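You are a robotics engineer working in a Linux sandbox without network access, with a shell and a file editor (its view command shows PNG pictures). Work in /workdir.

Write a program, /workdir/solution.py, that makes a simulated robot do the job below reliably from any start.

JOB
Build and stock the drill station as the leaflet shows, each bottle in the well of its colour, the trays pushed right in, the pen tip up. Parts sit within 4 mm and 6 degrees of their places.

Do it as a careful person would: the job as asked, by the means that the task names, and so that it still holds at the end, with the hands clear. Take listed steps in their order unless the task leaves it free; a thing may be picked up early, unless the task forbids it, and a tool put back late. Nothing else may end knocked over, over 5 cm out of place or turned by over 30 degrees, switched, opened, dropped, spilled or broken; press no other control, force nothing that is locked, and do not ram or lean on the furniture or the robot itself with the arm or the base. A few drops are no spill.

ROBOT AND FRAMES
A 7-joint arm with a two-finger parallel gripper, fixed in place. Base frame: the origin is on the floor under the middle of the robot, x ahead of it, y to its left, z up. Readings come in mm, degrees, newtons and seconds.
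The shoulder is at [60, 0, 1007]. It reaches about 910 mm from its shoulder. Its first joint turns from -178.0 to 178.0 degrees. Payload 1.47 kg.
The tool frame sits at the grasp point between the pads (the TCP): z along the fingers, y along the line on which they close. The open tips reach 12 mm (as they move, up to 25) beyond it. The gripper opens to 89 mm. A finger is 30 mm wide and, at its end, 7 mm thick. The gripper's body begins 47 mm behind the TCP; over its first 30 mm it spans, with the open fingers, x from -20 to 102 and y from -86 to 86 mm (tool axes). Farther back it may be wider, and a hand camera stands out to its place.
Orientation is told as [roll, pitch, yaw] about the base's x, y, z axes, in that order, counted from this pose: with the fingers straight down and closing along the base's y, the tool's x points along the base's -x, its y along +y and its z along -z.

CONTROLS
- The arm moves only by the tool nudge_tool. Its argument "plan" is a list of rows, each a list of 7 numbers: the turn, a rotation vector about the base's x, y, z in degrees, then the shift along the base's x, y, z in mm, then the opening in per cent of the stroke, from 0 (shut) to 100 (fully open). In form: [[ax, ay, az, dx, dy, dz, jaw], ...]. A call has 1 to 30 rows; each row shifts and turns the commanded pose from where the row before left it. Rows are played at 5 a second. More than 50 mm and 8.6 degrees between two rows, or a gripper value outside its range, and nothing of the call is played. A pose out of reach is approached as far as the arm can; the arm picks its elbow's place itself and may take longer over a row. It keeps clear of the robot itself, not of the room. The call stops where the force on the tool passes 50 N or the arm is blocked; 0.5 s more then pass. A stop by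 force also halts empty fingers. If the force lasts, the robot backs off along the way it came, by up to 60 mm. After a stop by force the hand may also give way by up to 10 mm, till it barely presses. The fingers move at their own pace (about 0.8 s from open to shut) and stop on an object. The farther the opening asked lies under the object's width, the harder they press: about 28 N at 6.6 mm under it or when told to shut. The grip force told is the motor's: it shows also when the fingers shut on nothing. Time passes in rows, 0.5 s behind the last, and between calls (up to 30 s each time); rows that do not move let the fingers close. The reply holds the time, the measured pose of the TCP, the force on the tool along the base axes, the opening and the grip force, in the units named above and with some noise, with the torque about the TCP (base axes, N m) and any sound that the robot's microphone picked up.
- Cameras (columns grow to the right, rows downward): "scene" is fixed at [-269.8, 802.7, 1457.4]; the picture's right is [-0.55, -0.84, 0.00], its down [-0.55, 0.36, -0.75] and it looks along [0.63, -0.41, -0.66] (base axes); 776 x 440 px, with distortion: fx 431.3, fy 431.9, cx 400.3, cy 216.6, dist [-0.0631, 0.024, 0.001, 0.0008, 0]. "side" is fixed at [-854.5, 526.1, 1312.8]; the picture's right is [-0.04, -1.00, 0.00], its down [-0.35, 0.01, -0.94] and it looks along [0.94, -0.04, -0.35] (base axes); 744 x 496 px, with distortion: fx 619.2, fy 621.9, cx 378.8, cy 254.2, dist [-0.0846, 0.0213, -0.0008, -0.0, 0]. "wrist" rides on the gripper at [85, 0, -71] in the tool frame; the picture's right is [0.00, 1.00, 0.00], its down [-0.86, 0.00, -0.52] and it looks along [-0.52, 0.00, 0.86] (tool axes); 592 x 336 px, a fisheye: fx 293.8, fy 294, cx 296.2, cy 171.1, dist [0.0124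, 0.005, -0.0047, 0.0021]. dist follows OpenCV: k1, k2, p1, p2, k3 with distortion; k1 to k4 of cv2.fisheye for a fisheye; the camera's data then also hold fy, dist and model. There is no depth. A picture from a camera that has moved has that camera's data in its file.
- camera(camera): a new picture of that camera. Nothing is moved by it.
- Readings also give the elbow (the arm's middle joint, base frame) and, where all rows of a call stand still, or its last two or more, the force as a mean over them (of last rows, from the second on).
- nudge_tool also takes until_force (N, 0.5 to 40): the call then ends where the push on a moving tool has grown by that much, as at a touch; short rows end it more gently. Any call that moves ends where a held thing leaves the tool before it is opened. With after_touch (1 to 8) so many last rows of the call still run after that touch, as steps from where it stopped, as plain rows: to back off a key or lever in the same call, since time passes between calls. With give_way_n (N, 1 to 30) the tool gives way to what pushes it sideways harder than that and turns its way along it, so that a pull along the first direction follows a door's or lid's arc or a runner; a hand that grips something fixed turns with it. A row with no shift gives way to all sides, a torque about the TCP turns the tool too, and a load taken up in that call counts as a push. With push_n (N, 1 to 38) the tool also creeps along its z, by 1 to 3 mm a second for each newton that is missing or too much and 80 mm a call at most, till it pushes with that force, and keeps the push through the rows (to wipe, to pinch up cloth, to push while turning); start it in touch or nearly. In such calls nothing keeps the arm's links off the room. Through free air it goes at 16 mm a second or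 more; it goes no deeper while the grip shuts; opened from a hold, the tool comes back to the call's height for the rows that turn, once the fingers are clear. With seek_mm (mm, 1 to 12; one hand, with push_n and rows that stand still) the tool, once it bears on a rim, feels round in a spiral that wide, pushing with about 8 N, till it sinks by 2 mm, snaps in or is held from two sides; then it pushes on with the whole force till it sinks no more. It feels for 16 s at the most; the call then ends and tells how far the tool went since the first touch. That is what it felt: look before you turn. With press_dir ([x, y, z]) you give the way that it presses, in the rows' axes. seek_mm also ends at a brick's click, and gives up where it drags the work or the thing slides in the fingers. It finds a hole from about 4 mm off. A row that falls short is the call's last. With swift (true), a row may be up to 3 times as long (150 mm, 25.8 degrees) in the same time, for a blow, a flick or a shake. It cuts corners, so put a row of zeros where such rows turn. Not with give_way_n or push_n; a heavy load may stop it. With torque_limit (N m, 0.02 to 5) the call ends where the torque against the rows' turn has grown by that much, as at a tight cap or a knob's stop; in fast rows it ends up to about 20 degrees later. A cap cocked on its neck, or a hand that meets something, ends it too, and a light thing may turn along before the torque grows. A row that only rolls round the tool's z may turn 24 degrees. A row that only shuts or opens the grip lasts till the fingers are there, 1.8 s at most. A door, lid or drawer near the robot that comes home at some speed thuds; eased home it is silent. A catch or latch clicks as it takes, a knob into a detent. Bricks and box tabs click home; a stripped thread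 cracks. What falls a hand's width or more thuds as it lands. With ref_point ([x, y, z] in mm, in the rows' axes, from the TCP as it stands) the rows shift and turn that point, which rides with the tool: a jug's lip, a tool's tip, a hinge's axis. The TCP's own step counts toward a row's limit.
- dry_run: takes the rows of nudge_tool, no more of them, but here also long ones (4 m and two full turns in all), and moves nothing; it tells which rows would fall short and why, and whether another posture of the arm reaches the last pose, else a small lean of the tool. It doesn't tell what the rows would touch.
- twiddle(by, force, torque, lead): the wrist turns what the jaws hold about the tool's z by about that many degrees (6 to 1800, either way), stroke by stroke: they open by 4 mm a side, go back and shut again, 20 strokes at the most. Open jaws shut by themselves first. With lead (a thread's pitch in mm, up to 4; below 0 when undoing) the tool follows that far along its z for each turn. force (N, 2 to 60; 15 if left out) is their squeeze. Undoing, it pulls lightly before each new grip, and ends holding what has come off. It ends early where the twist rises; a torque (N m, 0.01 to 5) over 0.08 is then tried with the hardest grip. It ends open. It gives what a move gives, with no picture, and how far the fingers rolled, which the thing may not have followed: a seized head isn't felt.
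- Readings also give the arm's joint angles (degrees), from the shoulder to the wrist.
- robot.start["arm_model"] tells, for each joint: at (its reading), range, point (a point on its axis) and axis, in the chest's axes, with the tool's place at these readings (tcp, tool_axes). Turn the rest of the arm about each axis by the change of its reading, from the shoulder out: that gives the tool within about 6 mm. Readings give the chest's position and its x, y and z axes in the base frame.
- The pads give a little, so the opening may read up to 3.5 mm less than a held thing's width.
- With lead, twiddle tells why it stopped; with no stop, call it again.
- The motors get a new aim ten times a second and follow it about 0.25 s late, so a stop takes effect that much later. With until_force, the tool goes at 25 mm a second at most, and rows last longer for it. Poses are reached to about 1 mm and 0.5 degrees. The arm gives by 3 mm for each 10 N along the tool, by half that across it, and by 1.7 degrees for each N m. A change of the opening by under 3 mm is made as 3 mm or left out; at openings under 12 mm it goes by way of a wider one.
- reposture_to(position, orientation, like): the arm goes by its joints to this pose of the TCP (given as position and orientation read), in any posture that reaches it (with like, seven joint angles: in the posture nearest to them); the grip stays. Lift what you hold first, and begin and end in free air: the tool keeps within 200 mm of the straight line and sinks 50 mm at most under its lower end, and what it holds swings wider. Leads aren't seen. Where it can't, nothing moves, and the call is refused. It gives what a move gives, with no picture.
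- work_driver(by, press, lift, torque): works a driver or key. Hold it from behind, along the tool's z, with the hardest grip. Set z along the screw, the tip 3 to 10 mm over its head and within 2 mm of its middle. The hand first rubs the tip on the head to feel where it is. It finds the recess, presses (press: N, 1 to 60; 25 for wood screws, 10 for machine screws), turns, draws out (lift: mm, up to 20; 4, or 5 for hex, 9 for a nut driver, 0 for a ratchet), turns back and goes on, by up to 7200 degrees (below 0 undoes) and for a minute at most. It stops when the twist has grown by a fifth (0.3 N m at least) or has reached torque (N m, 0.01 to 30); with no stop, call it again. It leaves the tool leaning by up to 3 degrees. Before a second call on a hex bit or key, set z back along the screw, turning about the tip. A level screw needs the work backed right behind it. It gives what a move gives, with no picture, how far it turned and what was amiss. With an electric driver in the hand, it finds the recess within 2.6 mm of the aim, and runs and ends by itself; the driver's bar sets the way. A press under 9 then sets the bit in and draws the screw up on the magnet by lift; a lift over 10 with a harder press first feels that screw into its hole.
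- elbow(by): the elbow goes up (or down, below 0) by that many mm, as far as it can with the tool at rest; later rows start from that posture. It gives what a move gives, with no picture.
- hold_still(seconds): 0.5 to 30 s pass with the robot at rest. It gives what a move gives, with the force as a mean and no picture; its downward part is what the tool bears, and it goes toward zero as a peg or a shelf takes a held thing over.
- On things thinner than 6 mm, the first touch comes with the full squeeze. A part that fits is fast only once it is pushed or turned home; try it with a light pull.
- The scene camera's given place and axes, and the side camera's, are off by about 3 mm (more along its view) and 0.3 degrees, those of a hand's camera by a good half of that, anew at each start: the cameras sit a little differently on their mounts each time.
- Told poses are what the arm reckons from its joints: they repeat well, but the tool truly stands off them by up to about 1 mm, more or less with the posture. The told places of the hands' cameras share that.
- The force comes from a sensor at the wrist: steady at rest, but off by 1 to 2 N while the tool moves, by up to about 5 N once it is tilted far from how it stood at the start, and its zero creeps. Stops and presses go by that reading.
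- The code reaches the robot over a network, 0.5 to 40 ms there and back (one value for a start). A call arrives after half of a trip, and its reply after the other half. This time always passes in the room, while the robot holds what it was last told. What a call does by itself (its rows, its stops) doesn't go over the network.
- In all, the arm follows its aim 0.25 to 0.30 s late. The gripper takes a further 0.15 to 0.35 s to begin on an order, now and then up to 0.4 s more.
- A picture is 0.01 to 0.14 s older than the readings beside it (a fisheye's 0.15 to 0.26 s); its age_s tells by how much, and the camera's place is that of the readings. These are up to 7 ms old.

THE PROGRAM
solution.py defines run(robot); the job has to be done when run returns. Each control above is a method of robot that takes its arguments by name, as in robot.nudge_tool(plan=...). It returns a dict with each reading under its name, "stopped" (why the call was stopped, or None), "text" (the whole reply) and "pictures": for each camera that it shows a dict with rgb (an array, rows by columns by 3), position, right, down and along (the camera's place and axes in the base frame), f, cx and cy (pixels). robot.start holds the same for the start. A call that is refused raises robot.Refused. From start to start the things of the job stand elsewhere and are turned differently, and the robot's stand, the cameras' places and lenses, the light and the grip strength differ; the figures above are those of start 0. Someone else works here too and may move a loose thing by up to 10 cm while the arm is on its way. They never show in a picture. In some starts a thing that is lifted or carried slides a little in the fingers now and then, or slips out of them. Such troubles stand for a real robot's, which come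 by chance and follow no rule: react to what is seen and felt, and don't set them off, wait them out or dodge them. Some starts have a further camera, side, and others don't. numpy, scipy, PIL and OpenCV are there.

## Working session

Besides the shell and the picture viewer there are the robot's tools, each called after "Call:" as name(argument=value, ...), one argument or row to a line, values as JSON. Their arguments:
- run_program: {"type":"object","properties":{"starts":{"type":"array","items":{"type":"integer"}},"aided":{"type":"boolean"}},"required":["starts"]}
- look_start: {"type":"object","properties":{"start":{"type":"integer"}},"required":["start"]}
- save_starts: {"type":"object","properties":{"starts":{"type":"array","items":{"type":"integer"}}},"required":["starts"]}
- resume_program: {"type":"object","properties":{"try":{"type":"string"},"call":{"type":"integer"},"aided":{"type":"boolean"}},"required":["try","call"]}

Start 0 reads:
time_s: 0.0
position: [53.4, 374.7, 1087.4]
orientation: [0.0, 0.0, -0.1]
force: [0.0, 0.0, 0.0]
wrist_torque: [0.0, 0.0, 0.0]
gripper_width: 88.9
grasp_force: 0.1
joint angles: [89.1, -19.9, 1.6, 117.2, 0.5, 82.8, -89.4]
elbow: [58.1, -51.1, 1300.1]
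chest position: [-0.1, -0.1, 1007.0]
chest axes: [[1.0, 0.0, 0.0], [0.0, 1.0, 0.0], [0.0, 0.0, 1.0]]
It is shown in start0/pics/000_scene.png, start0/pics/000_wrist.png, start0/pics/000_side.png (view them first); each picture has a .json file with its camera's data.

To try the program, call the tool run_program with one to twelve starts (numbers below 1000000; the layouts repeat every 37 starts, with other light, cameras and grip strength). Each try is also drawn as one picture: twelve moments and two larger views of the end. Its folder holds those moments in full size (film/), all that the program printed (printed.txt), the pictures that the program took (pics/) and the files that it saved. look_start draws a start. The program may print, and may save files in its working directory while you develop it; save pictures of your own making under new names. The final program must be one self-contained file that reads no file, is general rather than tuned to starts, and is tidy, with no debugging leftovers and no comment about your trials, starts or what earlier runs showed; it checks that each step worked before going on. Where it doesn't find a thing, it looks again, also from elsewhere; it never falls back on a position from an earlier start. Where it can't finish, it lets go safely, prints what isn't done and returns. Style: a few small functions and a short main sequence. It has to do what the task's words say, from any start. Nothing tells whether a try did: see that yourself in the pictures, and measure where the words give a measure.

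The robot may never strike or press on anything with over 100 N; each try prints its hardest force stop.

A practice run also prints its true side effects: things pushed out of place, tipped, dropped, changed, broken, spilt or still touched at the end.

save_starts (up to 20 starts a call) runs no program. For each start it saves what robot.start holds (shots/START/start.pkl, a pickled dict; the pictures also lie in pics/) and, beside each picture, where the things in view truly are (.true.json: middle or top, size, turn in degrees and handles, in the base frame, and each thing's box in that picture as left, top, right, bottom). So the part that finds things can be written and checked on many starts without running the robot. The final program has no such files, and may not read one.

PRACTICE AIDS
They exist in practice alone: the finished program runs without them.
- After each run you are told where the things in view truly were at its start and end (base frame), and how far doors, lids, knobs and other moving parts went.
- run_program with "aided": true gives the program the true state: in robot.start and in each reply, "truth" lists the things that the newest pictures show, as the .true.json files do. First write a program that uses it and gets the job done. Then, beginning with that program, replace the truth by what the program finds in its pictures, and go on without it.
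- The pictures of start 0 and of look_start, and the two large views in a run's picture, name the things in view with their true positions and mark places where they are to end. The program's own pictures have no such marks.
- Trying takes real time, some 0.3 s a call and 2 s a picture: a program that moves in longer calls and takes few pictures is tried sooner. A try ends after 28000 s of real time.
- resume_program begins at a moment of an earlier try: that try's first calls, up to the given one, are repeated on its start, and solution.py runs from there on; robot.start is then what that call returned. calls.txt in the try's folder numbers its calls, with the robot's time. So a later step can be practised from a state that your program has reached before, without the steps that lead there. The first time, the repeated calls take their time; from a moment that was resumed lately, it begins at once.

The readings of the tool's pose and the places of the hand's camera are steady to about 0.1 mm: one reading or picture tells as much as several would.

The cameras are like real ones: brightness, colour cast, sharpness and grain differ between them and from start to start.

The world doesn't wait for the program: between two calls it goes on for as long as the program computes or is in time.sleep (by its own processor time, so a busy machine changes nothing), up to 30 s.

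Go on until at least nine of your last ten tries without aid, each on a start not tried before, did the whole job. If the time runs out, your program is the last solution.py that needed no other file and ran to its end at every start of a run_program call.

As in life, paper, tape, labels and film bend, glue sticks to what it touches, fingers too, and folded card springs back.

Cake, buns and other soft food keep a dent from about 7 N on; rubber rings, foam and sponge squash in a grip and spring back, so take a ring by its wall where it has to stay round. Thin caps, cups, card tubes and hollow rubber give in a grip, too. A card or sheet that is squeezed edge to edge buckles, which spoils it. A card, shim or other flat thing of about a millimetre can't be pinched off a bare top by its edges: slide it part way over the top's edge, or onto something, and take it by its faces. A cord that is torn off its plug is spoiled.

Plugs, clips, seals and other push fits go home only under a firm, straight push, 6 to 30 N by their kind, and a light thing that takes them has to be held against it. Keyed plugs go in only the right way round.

```bash
cd /workdir; ls -laR . | head -50; cat start0/pics/*.json | head -100
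```

```text
.:
total 16
drwxr-xr-x  4 agent agent 4096 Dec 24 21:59 .
drwxr-xr-x 22 root  root  4096 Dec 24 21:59 ..
drwxr-xr-x  2 agent agent 4096 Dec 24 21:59 pics
drwxr-xr-x  3 agent agent 4096 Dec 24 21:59 start0

./pics:
total 8
drwxr-xr-x 2 agent agent 4096 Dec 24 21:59 .
drwxr-xr-x 4 agent agent 4096 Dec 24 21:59 ..

./start0:
total 12
drwxr-xr-x 3 agent agent 4096 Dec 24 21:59 .
drwxr-xr-x 4 agent agent 4096 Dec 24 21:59 ..
drwxr-xr-x 2 agent agent 4096 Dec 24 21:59 pics

./start0/pics:
total 1296
drwxr-xr-x 2 agent agent   4096 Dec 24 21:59 .
drwxr-xr-x 3 agent agent   4096 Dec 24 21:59 ..
-rw-r--r-- 1 agent agent    274 Jan  1  1970 000_scene.json
-rw-r--r-- 1 agent agent 496974 Jan  1  1970 000_scene.png
-rw-r--r-- 1 agent agent    274 Jan  1  1970 000_side.json
-rw-r--r-- 1 agent agent 486362 Jan  1  1970 000_side.png
-rw-r--r-- 1 agent agent    270 Jan  1  1970 000_wrist.json
-rw-r--r-- 1 agent agent 319241 Jan  1  1970 000_wrist.png
{"position": [-269.8, 802.7, 1457.4], "right": [-0.5462, -0.8377, 0.0], "down": [-0.5549, 0.3618, -0.7491], "along": [0.6275, -0.4091, -0.6625], "f": 431.3, "cx": 400.3, "cy": 216.6, "fy": 431.9, "dist": [-0.0631, 0.024, 0.001, 0.0008, 0], "model": "radial", "age_s": 0.118}{"position": [-854.5, 526.1, 1312.8], "right": [-0.0419, -0.9991, 0.0], "down": [-0.347, 0.0146, -0.9378], "along": [0.9369, -0.0393, -0.3473], "f": 619.2, "cx": 378.8, "cy": 254.2, "fy": 621.9, "dist": [-0.0846, 0.0213, -0.0008, -0.0, 0], "model": "radial", "age_s": 0.118}{"position": [-31.6, 375.4, 1156.9], "right": [0.0023, 1.0, -0.0011], "down": [0.8544, -0.0014, 0.5196], "along": [0.5196, -0.0022, -0.8544], "f": 293.8, "cx": 296.2, "cy": 171.1, "fy": 294.0, "dist": [0.0124, 0.005, -0.0047, 0.0021], "model": "fisheye", "age_s": 0.235}
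```

View /workdir/start0/pics/000_scene.png

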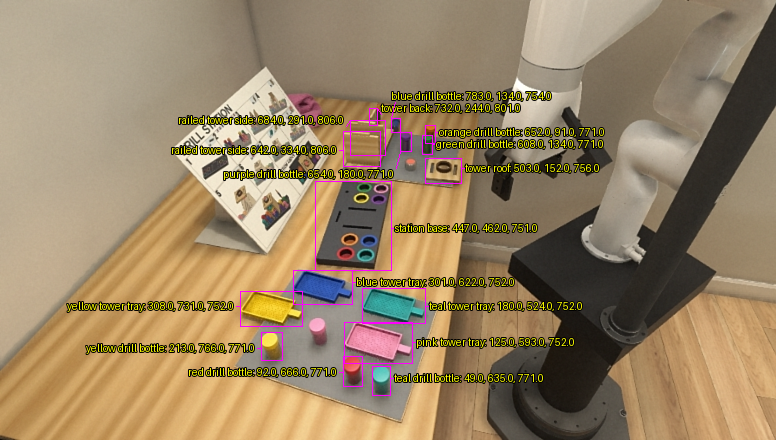

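View /workdir/start0/pics/000_wrist.png

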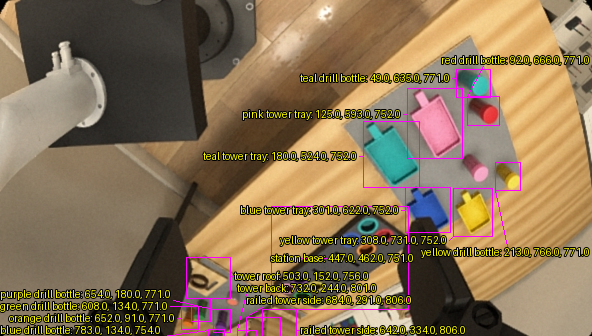

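View /workdir/start0/pics/000_side.png

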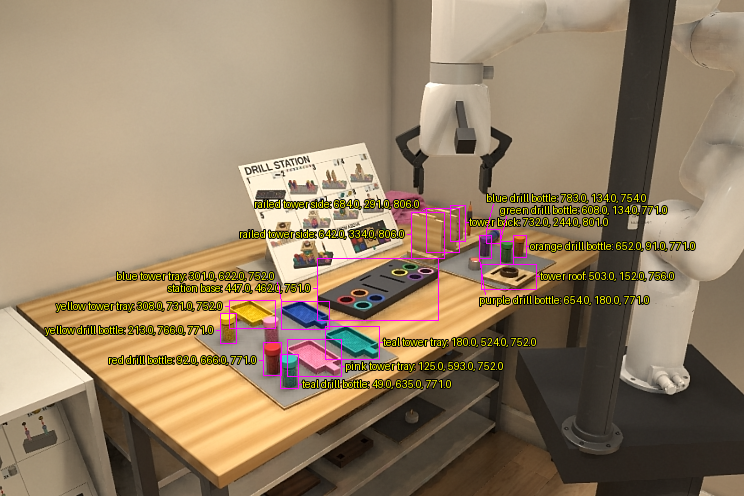

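Call:
save_starts(
  starts=[0,1,2,3,4,5,6,7,8,9,10,11,12,13,14,15,16,17,18,19],
)

```text
shots/0: start.pkl, pics/000_scene.true.json, pics/000_wrist.true.json, pics/000_side.true.json
shots/1: start.pkl, pics/000_scene.true.json, pics/000_wrist.true.json, pics/000_side.true.json
shots/2: start.pkl, pics/000_scene.true.json, pics/000_wrist.true.json, pics/000_side.true.json
shots/3: start.pkl, pics/000_scene.true.json, pics/000_wrist.true.json, pics/000_side.true.json
shots/4: start.pkl, pics/000_scene.true.json, pics/000_wrist.true.json, pics/000_side.true.json
shots/5: start.pkl, pics/000_scene.true.json, pics/000_wrist.true.json, pics/000_side.true.json
shots/6: start.pkl, pics/000_scene.true.json, pics/000_wrist.true.json, pics/000_side.true.json
shots/7: start.pkl, pics/000_scene.true.json, pics/000_wrist.true.json, pics/000_side.true.json
shots/8: start.pkl, pics/000_scene.true.json, pics/000_wrist.true.json, pics/000_side.true.json
shots/9: start.pkl, pics/000_scene.true.json, pics/000_wrist.true.json, pics/000_side.true.json
shots/10: start.pkl, pics/000_scene.true.json, pics/000_wrist.true.json, pics/000_side.true.json
shots/11: start.pkl, pics/000_scene.true.json, pics/000_wrist.true.json, pics/000_side.true.json
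shots/12: start.pkl, pics/000_scene.true.json, pics/000_wrist.true.json, pics/000_side.true.json
shots/13: start.pkl, pics/000_scene.true.json, pics/000_wrist.true.json, pics/000_side.true.json
shots/14: start.pkl, pics/000_scene.true.json, pics/000_wrist.true.json, pics/000_side.true.json
shots/15: start.pkl, pics/000_scene.true.json, pics/000_wrist.true.json, pics/000_side.true.json
shots/16: start.pkl, pics/000_scene.true.json, pics/000_wrist.true.json, pics/000_side.true.json
shots/17: start.pkl, pics/000_scene.true.json, pics/000_wrist.true.json, pics/000_side.true.json
shots/18: start.pkl, pics/000_scene.true.json, pics/000_wrist.true.json, pics/000_side.true.json
shots/19: start.pkl, pics/000_scene.true.json, pics/000_wrist.true.json, pics/000_side.true.json
```

```bash
cd /workdir; nproc; free -g; python3 -c "import cv2, scipy, numpy; print(cv2.__version__, scipy.__version__, numpy.__version__)"; python3 --version; pip list 2>/dev/null
```

```text
2
               total        used        free      shared  buff/cache   available
Mem:               3           0           3           0           0           3
Swap:              0           0           0
4.12.0 1.16.1 2.3.5
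Python 3.13.15
```

```bash
cd /workdir; ls -R shots/0; cat shots/0/pics/000_scene.true.json; echo; cat shots/0/pics/000_side.true.json | head -c 600; python3 -c "
import pickle
d=pickle.load(open('shots/0/start.pkl','rb'))
for k,v in d.items():
    if k=='pictures':
        for c,p in v.items(): print(c,{kk:(vv if kk!='rgb' else vv.shape) for kk,vv in p.items()})
    else: print(k,v)
"
```

```text
shots/0:
pics
start.pkl

shots/0/pics:
000_scene.json
000_scene.png
000_scene.true.json
000_side.json
000_side.png
000_side.true.json
000_wrist.json
000_wrist.png
000_wrist.true.json
{"time_s": 0.0, "things": [{"name": "station base", "centre": [447.0, 462.0, 751.0], "size": [286.0, 130.0, 22.0], "yaw": -40.0, "tilt": 0, "foot_top_z": [740.0, 762.0], "box": [315, 181, 391, 270]}, {"name": "railed tower side", "centre": [642.0, 334.0, 806.0], "size": [14.0, 96.0, 115.0], "yaw": -45.0, "tilt": 0, "foot_top_z": [749.0, 864.0], "box": [343, 131, 380, 166]}, {"name": "railed tower side", "centre": [684.0, 291.0, 806.0], "size": [14.0, 96.0, 115.0], "yaw": -45.0, "tilt": 0, "foot_top_z": [749.0, 864.0], "box": [350, 120, 385, 155]}, {"name": "tower back", "centre": [732.0, 244.0, 801.0], "size": [56.0, 6.0, 105.0], "yaw": -45.0, "tilt": 0, "foot_top_z": [749.0, 854.0], "box": [369, 108, 377, 125]}, {"name": "tower roof", "centre": [503.0, 152.0, 756.0], "size": [94.0, 100.0, 20.0], "yaw": -132.0, "tilt": 0, "foot_top_z": [746.0, 766.0], "box": [425, 158, 461, 183]}, {"name": "blue tower tray", "centre": [301.0, 622.0, 752.0], "size": [56.0, 120.0, 12.0], "yaw": -51.0, "tilt": 0, "foot_top_z": [746.0, 758.0], "box": [293, 270, 352, 304]}, {"name": "pink tower tray", "centre": [125.0, 593.0, 752.0], "size": [56.0, 120.0, 12.0], "yaw": -51.0, "tilt": 0, "foot_top_z": [746.0, 758.0], "box":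 [344, 322, 412, 363]}, {"name": "yellow tower tray", "centre": [308.0, 731.0, 752.0], "size": [56.0, 120.0, 12.0], "yaw": -50.0, "tilt": 0, "foot_top_z": [746.0, 758.0], "box": [240, 291, 302, 326]}, {"name": "teal tower tray", "centre": [180.0, 524.0, 752.0], "size": [56.0, 120.0, 12.0], "yaw": -51.0, "tilt": 0, "foot_top_z": [746.0, 758.0], "box": [362, 288, 425, 323]}, {"name": "red drill bottle", "centre": [92.0, 666.0, 771.0], "size": [29.0, 29.0, 51.0], "yaw": 132.0, "tilt": 0, "foot_top_z": [746.0, 797.0], "box": [343, 356, 362, 386]}, {"name": "orange drill bottle", "centre": [652.0, 91.0, 771.0], "size": [29.0, 29.0, 51.0], "yaw": -45.0, "tilt": 0, "foot_top_z": [746.0, 797.0], "box": [425, 125, 435, 143]}, {"name": "yellow drill bottle", "centre": [213.0, 766.0, 771.0], "size": [29.0, 29.0, 51.0], "yaw": -51.0, "tilt": 0, "foot_top_z": [746.0, 797.0], "box": [261, 332, 282, 360]}, {"name": "green drill bottle", "centre": [608.0, 134.0, 771.0], "size": [29.0, 29.0, 51.0], "yaw": -45.0, "tilt": 0, "foot_top_z": [746.0, 797.0], "box": [422, 135, 432, 154]}, {"name": "teal drill bottle", "centre": [49.0, 635.0, 771.0], "size": [29.0, 29.0, 51.0], "yaw": -51.0, "tilt": 0, "foot_top_z": [746.0, 797.0], "box": [372, 366, 390, 395]}, {"name": "blue drill bottle", "centre": [783.0, 134.0, 754.0], "size": [29.0, 29.0, 51.0], "yaw": 52.0, "tilt": 89, "foot_top_z": [736.0, 772.0], "box": [391, 118, 400, 132]}, {"name": "purple drill bottle", "centre": [654.0, 180.0, 771.0], "size": [29.0, 29.0, 51.0], "yaw": -45.0, "tilt": 0, "foot_top_z": [746.0, 797.0], "box": [400, 132, 411, 151]}]}
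{"time_s": 0.0, "things": [{"name": "station base", "centre": [447.0, 462.0, 751.0], "size": [286.0, 130.0, 22.0], "yaw": -40.0, "tilt": 0, "foot_top_z": [740.0, 762.0], "box": [317, 258, 438, 320]}, {"name": "railed tower side", "centre": [642.0, 334.0, 806.0], "size": [14.0, 96.0, 115.0], "yaw": -45.0, "tilt": 0, "foot_top_z": [749.0, 864.0], "box": [411, 212, 444, 258]}, {"name": "railed tower side", "centre": [684.0, 291.0, 806.0], "size": [14.0, 96.0, 115.0], "yaw": -45.0, "tilt": 0, "foot_top_z": [749.0, 864.0], "box": [426, 208, 459, 252]}, {"name": "tower back", "centre": [732.0, 244.0stopped None
text time_s: 0.0
position: [53.4, 374.7, 1087.4]
orientation: [0.0, 0.0, -0.1]
force: [0.0, 0.0, 0.0]
wrist_torque: [0.0, 0.0, 0.0]
gripper_width: 88.9
grasp_force: 0.1
joint angles: [89.1, -19.9, 1.6, 117.2, 0.5, 82.8, -89.4]
elbow: [58.1, -51.1, 1300.1]
chest position: [-0.1, -0.1, 1007.0]
chest axes: [[1.0, 0.0, 0.0], [0.0, 1.0, 0.0], [0.0, 0.0, 1.0]]
time_s 0.0
position [53.4, 374.7, 1087.4]
orientation [0.0, 0.0, -0.1]
force [0.0, 0.0, 0.0]
wrist_torque [0.0, 0.0, 0.0]
gripper_width 88.9
grasp_force 0.1
joint angles [89.1, -19.9, 1.6, 117.2, 0.5, 82.8, -89.4]
elbow [58.1, -51.1, 1300.1]
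chest position [-0.1, -0.1, 1007.0]
chest axes [[1.0, 0.0, 0.0], [0.0, 1.0, 0.0], [0.0, 0.0, 1.0]]
scene {'position': array([-269.8,  802.7, 1457.4]), 'right': array([-0.5462, -0.8377,  0.    ]), 'down': array([-0.5549,  0.3618, -0.7491]), 'along': array([ 0.6275, -0.4091, -0.6625]), 'f': 431.3, 'cx': 400.3, 'cy': 216.6, 'fy': 431.9, 'dist': array([-0.0631,  0.024 ,  0.001 ,  0.0008,  0.    ]), 'model': 'radial', 'age_s': 0.118, 'rgb': (440, 776, 3)}
wrist {'position': array([ -31.6,  375.4, 1156.9]), 'right': array([ 0.0023,  1.    , -0.0011]), 'down': array([ 0.8544, -0.0014,  0.5196]), 'along': array([ 0.5196, -0.0022, -0.8544]), 'f': 293.8, 'cx': 296.2, 'cy': 171.1, 'fy': 294.0, 'dist': array([ 0.0124,  0.005 , -0.0047,  0.0021]), 'model': 'fisheye', 'age_s': 0.235, 'rgb': (336, 592, 3)}
side {'position': array([-854.5,  526.1, 1312.8]), 'right': array([-0.0419, -0.9991,  0.    ]), 'down': array([-0.347 ,  0.0146, -0.9378]), 'along': array([ 0.9369, -0.0393, -0.3473]), 'f': 619.2, 'cx': 378.8, 'cy': 254.2, 'fy': 621.9, 'dist': array([-0.0846,  0.0213, -0.0008, -0.    ,  0.    ]), 'model': 'radial', 'age_s': 0.118, 'rgb': (496, 744, 3)}
arm_model {'at': [89.07, -19.94, 1.59, 117.16, 0.53, 82.79, -89.42], 'range': [[-175.0, 175.0], [-116.0, 118.0], [-175.0, 175.0], [-3.0, 181.0], [-175.0, 175.0], [-95.0, 178.0], [-175.0, 175.0]], 'point': [[60.0, 0.0, 0.0], [60.0, 0.0, 0.0], [58.4, -99.9, 275.4], [57.7, -50.6, 293.3], [54.0, 298.9, 327.1], [54.0, 298.9, 327.1], [53.4, 374.9, 230.1]], 'axis': [[0.0, 0.0, 1.0], [-0.9999, 0.0163, 0.0], [-0.0056, -0.341, 0.94], [-0.9999, -0.0098, -0.0095], [-0.0085, 0.992, -0.1258], [-1.0, -0.0086, -0.0004], [0.0004, -0.0003, -1.0]], 'slides': [False, False, False, False, False, False, False], 'tcp': [53.4, 374.8, 80.3], 'tool_axes': [[-1.0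, 0.0015, -0.0004], [0.0015, 1.0, -0.0003], [0.0004, -0.0003, -1.0]]}
```

Call:
save_starts(
  starts=[20,21,22,23,24,25,26,27,28,29,30,31,32,33,34,35,36],
)

```text
shots/20: start.pkl, pics/000_scene.true.json, pics/000_wrist.true.json, pics/000_side.true.json
shots/21: start.pkl, pics/000_scene.true.json, pics/000_wrist.true.json, pics/000_side.true.json
shots/22: start.pkl, pics/000_scene.true.json, pics/000_wrist.true.json, pics/000_side.true.json
shots/23: start.pkl, pics/000_scene.true.json, pics/000_wrist.true.json, pics/000_side.true.json
shots/24: start.pkl, pics/000_scene.true.json, pics/000_wrist.true.json, pics/000_side.true.json
shots/25: start.pkl, pics/000_scene.true.json, pics/000_wrist.true.json, pics/000_side.true.json
shots/26: start.pkl, pics/000_scene.true.json, pics/000_wrist.true.json, pics/000_side.true.json
shots/27: start.pkl, pics/000_scene.true.json, pics/000_wrist.true.json, pics/000_side.true.json
shots/28: start.pkl, pics/000_scene.true.json, pics/000_wrist.true.json, pics/000_side.true.json
shots/29: start.pkl, pics/000_scene.true.json, pics/000_wrist.true.json, pics/000_side.true.json
shots/30: start.pkl, pics/000_scene.true.json, pics/000_wrist.true.json, pics/000_side.true.json
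shots/31: start.pkl, pics/000_scene.true.json, pics/000_wrist.true.json, pics/000_side.true.json
shots/32: start.pkl, pics/000_scene.true.json, pics/000_wrist.true.json, pics/000_side.true.json
shots/33: start.pkl, pics/000_scene.true.json, pics/000_wrist.true.json, pics/000_side.true.json
shots/34: start.pkl, pics/000_scene.true.json, pics/000_wrist.true.json, pics/000_side.true.json
shots/35: start.pkl, pics/000_scene.true.json, pics/000_wrist.true.json, pics/000_side.true.json
shots/36: start.pkl, pics/000_scene.true.json, pics/000_wrist.true.json, pics/000_side.true.json
```

```bash
cd /workdir; mkdir -p v; cat > util.py <<'E'
import pickle, json, numpy as np, cv2
def load(s): return pickle.load(open(f'/workdir/shots/{s}/start.pkl','rb'))
def truth(s):
    import glob
    T={}
    for f in sorted(glob.glob(f'/workdir/shots/{s}/pics/*.true.json')):
        seen={}
        for t in json.load(open(f))['things']:
            T[(t['name'],tuple(t['centre']))]=t
    return list(T.values())
def save(name,rgb,scale=1):
    if scale!=1: rgb=cv2.resize(rgb,None,fx=scale,fy=scale,interpolation=cv2.INTER_CUBIC)
    cv2.imwrite('/workdir/v/'+name+'.png',rgb[...,::-1])
E
python3 -c "
from util import *
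d=load(0)
save('a',d['pictures']['side']['rgb'][130:440,190:560],4)
save('b',d['pictures']['scene']['rgb'][50:430,160:480],3.5)
for s in range(37):
    d=load(s); print(s,list(d['pictures']),d['position'],d['orientation'],d['chest position'],d['joint angles'],[p['rgb'].shape for p in d['pictures'].values()])
"
```

```text
0 ['scene', 'wrist', 'side'] [53.4, 374.7, 1087.4] [0.0, 0.0, -0.1] [-0.1, -0.1, 1007.0] [89.1, -19.9, 1.6, 117.2, 0.5, 82.8, -89.4] [(440, 776, 3), (336, 592, 3), (496, 744, 3)]
1 ['scene', 'wrist', 'side'] [371.0, 271.2, 1080.3] [0.0, 0.0, 0.0] [-0.0, -0.1, 1007.1] [43.1, -12.9, -1.8, 111.9, -0.4, 80.9, -138.6] [(440, 776, 3), (336, 592, 3), (496, 744, 3)]
2 ['scene', 'wrist', 'side'] [460.2, -51.3, 997.1] [0.0, 0.0, 0.1] [0.2, -0.0, 1007.1] [-94.8, -51.2, 64.5, 122.7, 44.8, 86.7, 134.6] [(440, 776, 3), (336, 592, 3), (496, 744, 3)]
3 ['scene', 'wrist', 'side'] [41.4, 395.3, 1006.2] [0.0, 0.0, 0.1] [0.1, -0.2, 1007.1] [90.8, -15.5, 1.7, 126.5, 0.5, 69.0, -87.8] [(440, 776, 3), (336, 592, 3), (496, 744, 3)]
4 ['scene', 'wrist', 'side'] [271.9, 447.4, 1083.7] [0.0, 0.0, 0.0] [-0.1, 0.1, 1007.1] [64.4, 3.3, 0.3, 93.9, 0.0, 82.8, -115.4] [(440, 776, 3), (336, 592, 3), (496, 744, 3)]
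5 ['scene', 'wrist', 'side'] [274.1, 380.3, 1004.5] [0.0, 0.0, 0.0] [-0.2, -0.1, 1007.0] [60.2, -7.6, 0.4, 119.0, 0.0, 68.6, -119.4] [(440, 776, 3), (336, 592, 3), (496, 744, 3)]
6 ['scene', 'wrist', 'side'] [336.9, -329.0, 1019.4] [-0.1, 0.0, 0.1] [-0.2, 0.1, 1007.1] [-49.8, -9.3, -0.1, 118.4, -0.1, 70.8, 130.1] [(440, 776, 3), (336, 592, 3), (496, 744, 3)]
7 ['scene', 'wrist', 'side'] [-44.8, 507.5, 1071.1] [0.1, 0.1, -0.1] [-0.1, 0.0, 1007.0] [101.6, 7.8, 0.0, 90.5, 0.0, 81.6, -78.3] [(440, 776, 3), (336, 592, 3), (496, 744, 3)]
8 ['scene', 'wrist', 'side'] [161.7, 385.2, 1041.8] [0.0, -0.1, 0.0] [-0.1, -0.2, 1006.8] [75.7, -15.7, -0.4, 120.8, -0.2, 74.8, -104.7] [(440, 776, 3), (336, 592, 3), (496, 744, 3)]
9 ['scene', 'wrist', 'side'] [248.9, 327.1, 1018.6] [0.0, -0.1, 0.0] [-0.2, 0.2, 1007.1] [60.3, -19.5, -0.3, 128.0, -0.2, 71.4, -119.8] [(440, 776, 3), (336, 592, 3), (496, 744, 3)]
10 ['scene', 'wrist', 'side'] [453.4, 282.8, 991.2] [0.0, 0.0, -0.1] [-0.1, 0.0, 1007.1] [31.0, 2.0, 4.8, 110.6, -0.2, 67.4, -144.0] [(440, 776, 3), (336, 592, 3), (496, 744, 3)]
11 ['scene', 'wrist', 'side'] [79.9, 426.1, 1066.7] [0.0, 0.1, -0.1] [0.0, -0.0, 1007.1] [86.9, -10.2, 0.3, 111.6, 0.1, 78.7, -92.7] [(440, 776, 3), (336, 592, 3), (496, 744, 3)]
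12 ['scene', 'wrist', 'side'] [449.6, 64.2, 1002.5] [0.0, 0.0, 0.0] [-0.1, -0.0, 1007.1] [87.8, -42.1, -61.2, 124.7, -36.5, 80.9, -139.0] [(440, 776, 3), (336, 592, 3), (496, 744, 3)]
13 ['scene', 'wrist', 'side'] [415.3, 204.1, 1071.6] [0.0, 0.0, 0.1] [-0.2, -0.1, 1007.1] [62.1, -15.5, -27.8, 113.8, -7.3, 80.1, -143.7] [(440, 776, 3), (336, 592, 3), (496, 744, 3)]
14 ['scene', 'wrist', 'side'] [421.1, 328.4, 1010.8] [0.0, 0.0, 0.1] [-0.0, -0.1, 1007.0] [39.8, 2.1, 2.5, 107.3, -0.1, 70.6, -137.7] [(440, 776, 3), (336, 592, 3), (496, 744, 3)]
15 ['scene', 'wrist', 'side'] [388.9, 250.4, 1080.2] [0.0, 0.0, 0.0] [0.0, -0.1, 1007.1] [40.8, -12.6, -3.1, 111.6, -0.7, 81.0, -142.1] [(440, 776, 3), (336, 592, 3), (496, 744, 3)]
16 ['scene', 'wrist', 'side'] [426.7, -179.0, 1044.9] [0.0, 0.0, 0.0] [-0.2, -0.0, 1007.1] [-40.7, -14.1, 13.0, 118.5, 3.3, 75.4, 151.1] [(440, 776, 3), (336, 592, 3), (496, 744, 3)]
17 ['scene', 'wrist', 'side'] [82.8, 378.0, 1027.4] [0.0, 0.0, -0.1] [-0.1, 0.0, 1007.0] [86.1, -19.3, 0.4, 126.4, 0.2, 72.9, -93.5] [(440, 776, 3), (336, 592, 3), (496, 744, 3)]
18 ['scene', 'wrist', 'side'] [56.8, 469.2, 982.3] [-0.1, 0.1, -0.2] [-0.1, -0.0, 1007.1] [90.1, -0.5, 0.2, 114.9, 0.1, 65.7, -89.5] [(440, 776, 3), (336, 592, 3), (496, 744, 3)]
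19 ['scene', 'wrist', 'side'] [273.7, 408.8, 1067.7] [0.0, 0.0, 0.0] [-0.1, 0.1, 1006.9] [62.3, -3.5, 0.1, 104.4, 0.0, 79.2, -117.6] [(440, 776, 3), (336, 592, 3), (496, 744, 3)]
20 ['scene', 'wrist', 'side'] [209.7, 437.0, 999.4] [0.0, 0.0, 0.0] [-0.1, -0.1, 1007.1] [70.7, -2.6, 0.3, 114.5, 0.0, 68.1, -109.0] [(440, 776, 3), (336, 592, 3), (496, 744, 3)]
21 ['scene', 'wrist', 'side'] [204.7, 428.6, 1030.9] [0.0, 0.0, 0.0] [0.1, -0.1, 1006.9] [68.7, -5.1, 2.5, 112.1, 0.2, 73.0, -108.9] [(440, 776, 3), (336, 592, 3), (496, 744, 3)]
22 ['scene', 'wrist', 'side'] [230.6, 276.1, 1029.9] [0.0, 0.0, 0.0] [-0.1, 0.0, 1007.2] [58.8, -30.3, -0.4, 134.6, -0.2, 75.7, -121.5] [(440, 776, 3), (336, 592, 3), (496, 744, 3)]
23 ['scene', 'wrist', 'side'] [177.6, 403.8, 1056.0] [0.0, 0.0, 0.0] [0.0, 0.1, 1006.9] [72.2, -11.4, 1.4, 114.4, 0.3, 77.0, -106.5] [(440, 776, 3), (336, 592, 3), (496, 744, 3)]
24 ['scene', 'wrist', 'side'] [312.2, 269.6, 1015.1] [0.0, 0.0, 0.0] [0.0, -0.0, 1006.9] [45.5, -21.0, 1.2, 129.9, 0.4, 71.1, -133.5] [(440, 776, 3), (336, 592, 3), (496, 744, 3)]
25 ['scene', 'wrist', 'side'] [463.8, -41.5, 1027.2] [0.0, 0.0, -0.1] [0.1, -0.1, 1007.1] [78.8, -44.9, -62.3, 118.8, -38.7, 87.0, -152.1] [(440, 776, 3), (336, 592, 3), (496, 744, 3)]
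26 ['scene', 'wrist', 'side'] [338.3, -279.8, 999.0] [0.0, 0.0, 0.0] [-0.0, -0.0, 1007.1] [-46.3, -15.5, 1.0, 127.7, 0.3, 67.8, 134.6] [(440, 776, 3), (336, 592, 3), (496, 744, 3)]
27 ['scene', 'wrist', 'side'] [166.3, 342.8, 1013.8] [0.0, 0.0, 0.0] [0.1, -0.0, 1007.0] [71.7, -23.0, 1.0, 131.7, 0.4, 71.2, -107.5] [(440, 776, 3), (336, 592, 3), (496, 744, 3)]
28 ['scene', 'wrist', 'side'] [419.5, 76.8, 1030.4] [0.0, 0.0, 0.0] [-0.1, -0.0, 1006.9] [85.0, -44.5, -53.3, 125.5, -34.3, 85.9, -135.9] [(440, 776, 3), (336, 592, 3), (496, 744, 3)]
29 ['scene', 'wrist', 'side'] [377.8, 136.4, 1092.8] [0.1, 0.1, 0.0] [-0.0, 0.0, 1006.9] [69.6, -32.4, -33.6, 120.0, -17.1, 88.0, -139.1] [(440, 776, 3), (336, 592, 3), (496, 744, 3)]
30 ['scene', 'wrist', 'side'] [398.3, -32.1, 1073.0] [0.0, 0.0, 0.0] [-0.1, 0.1, 1007.1] [71.3, -52.2, -47.5, 122.1, -36.0, 97.3, -147.7] [(440, 776, 3), (336, 592, 3), (496, 744, 3)]
31 ['scene', 'wrist', 'side'] [400.8, 42.0, 1062.3] [0.1, 0.0, 0.0] [-0.1, -0.1, 1006.9] [80.4, -49.6, -47.9, 123.8, -34.5, 93.6, -137.7] [(440, 776, 3), (336, 592, 3), (496, 744, 3)]
32 ['scene', 'wrist', 'side'] [185.4, 326.7, 1028.0] [0.0, 0.0, 0.0] [-0.1, -0.1, 1007.0] [70.0, -25.1, -0.9, 131.1, -0.4, 74.0, -110.6] [(440, 776, 3), (336, 592, 3), (496, 744, 3)]
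33 ['scene', 'wrist', 'side'] [431.1, 314.7, 994.4] [0.0, 0.0, 0.0] [-0.1, -0.1, 1006.9] [37.5, 2.3, 2.8, 109.8, -0.2, 67.9, -139.6] [(440, 776, 3), (336, 592, 3), (496, 744, 3)]
34 ['scene', 'wrist', 'side'] [374.3, 116.0, 1062.6] [0.0, -0.1, 0.0] [-0.1, 0.0, 1007.1] [68.0, -36.4, -34.8, 126.8, -19.9, 84.6, -139.3] [(440, 776, 3), (336, 592, 3), (496, 744, 3)]
35 ['scene', 'wrist', 'side'] [182.1, 354.7, 1092.1] [0.2, -0.1, 0.2] [-0.0, 0.1, 1007.3] [72.2, -20.0, -0.9, 116.5, -0.4, 83.3, -108.8] [(440, 776, 3), (336, 592, 3), (496, 744, 3)]
36 ['scene', 'wrist', 'side'] [259.4, 377.4, 1056.0] [0.0, 0.0, 0.0] [0.3, 0.1, 1006.9] [62.1, -10.2, 0.0, 113.3, 0.0, 76.9, -117.8] [(440, 776, 3), (336, 592, 3), (496, 744, 3)]
```

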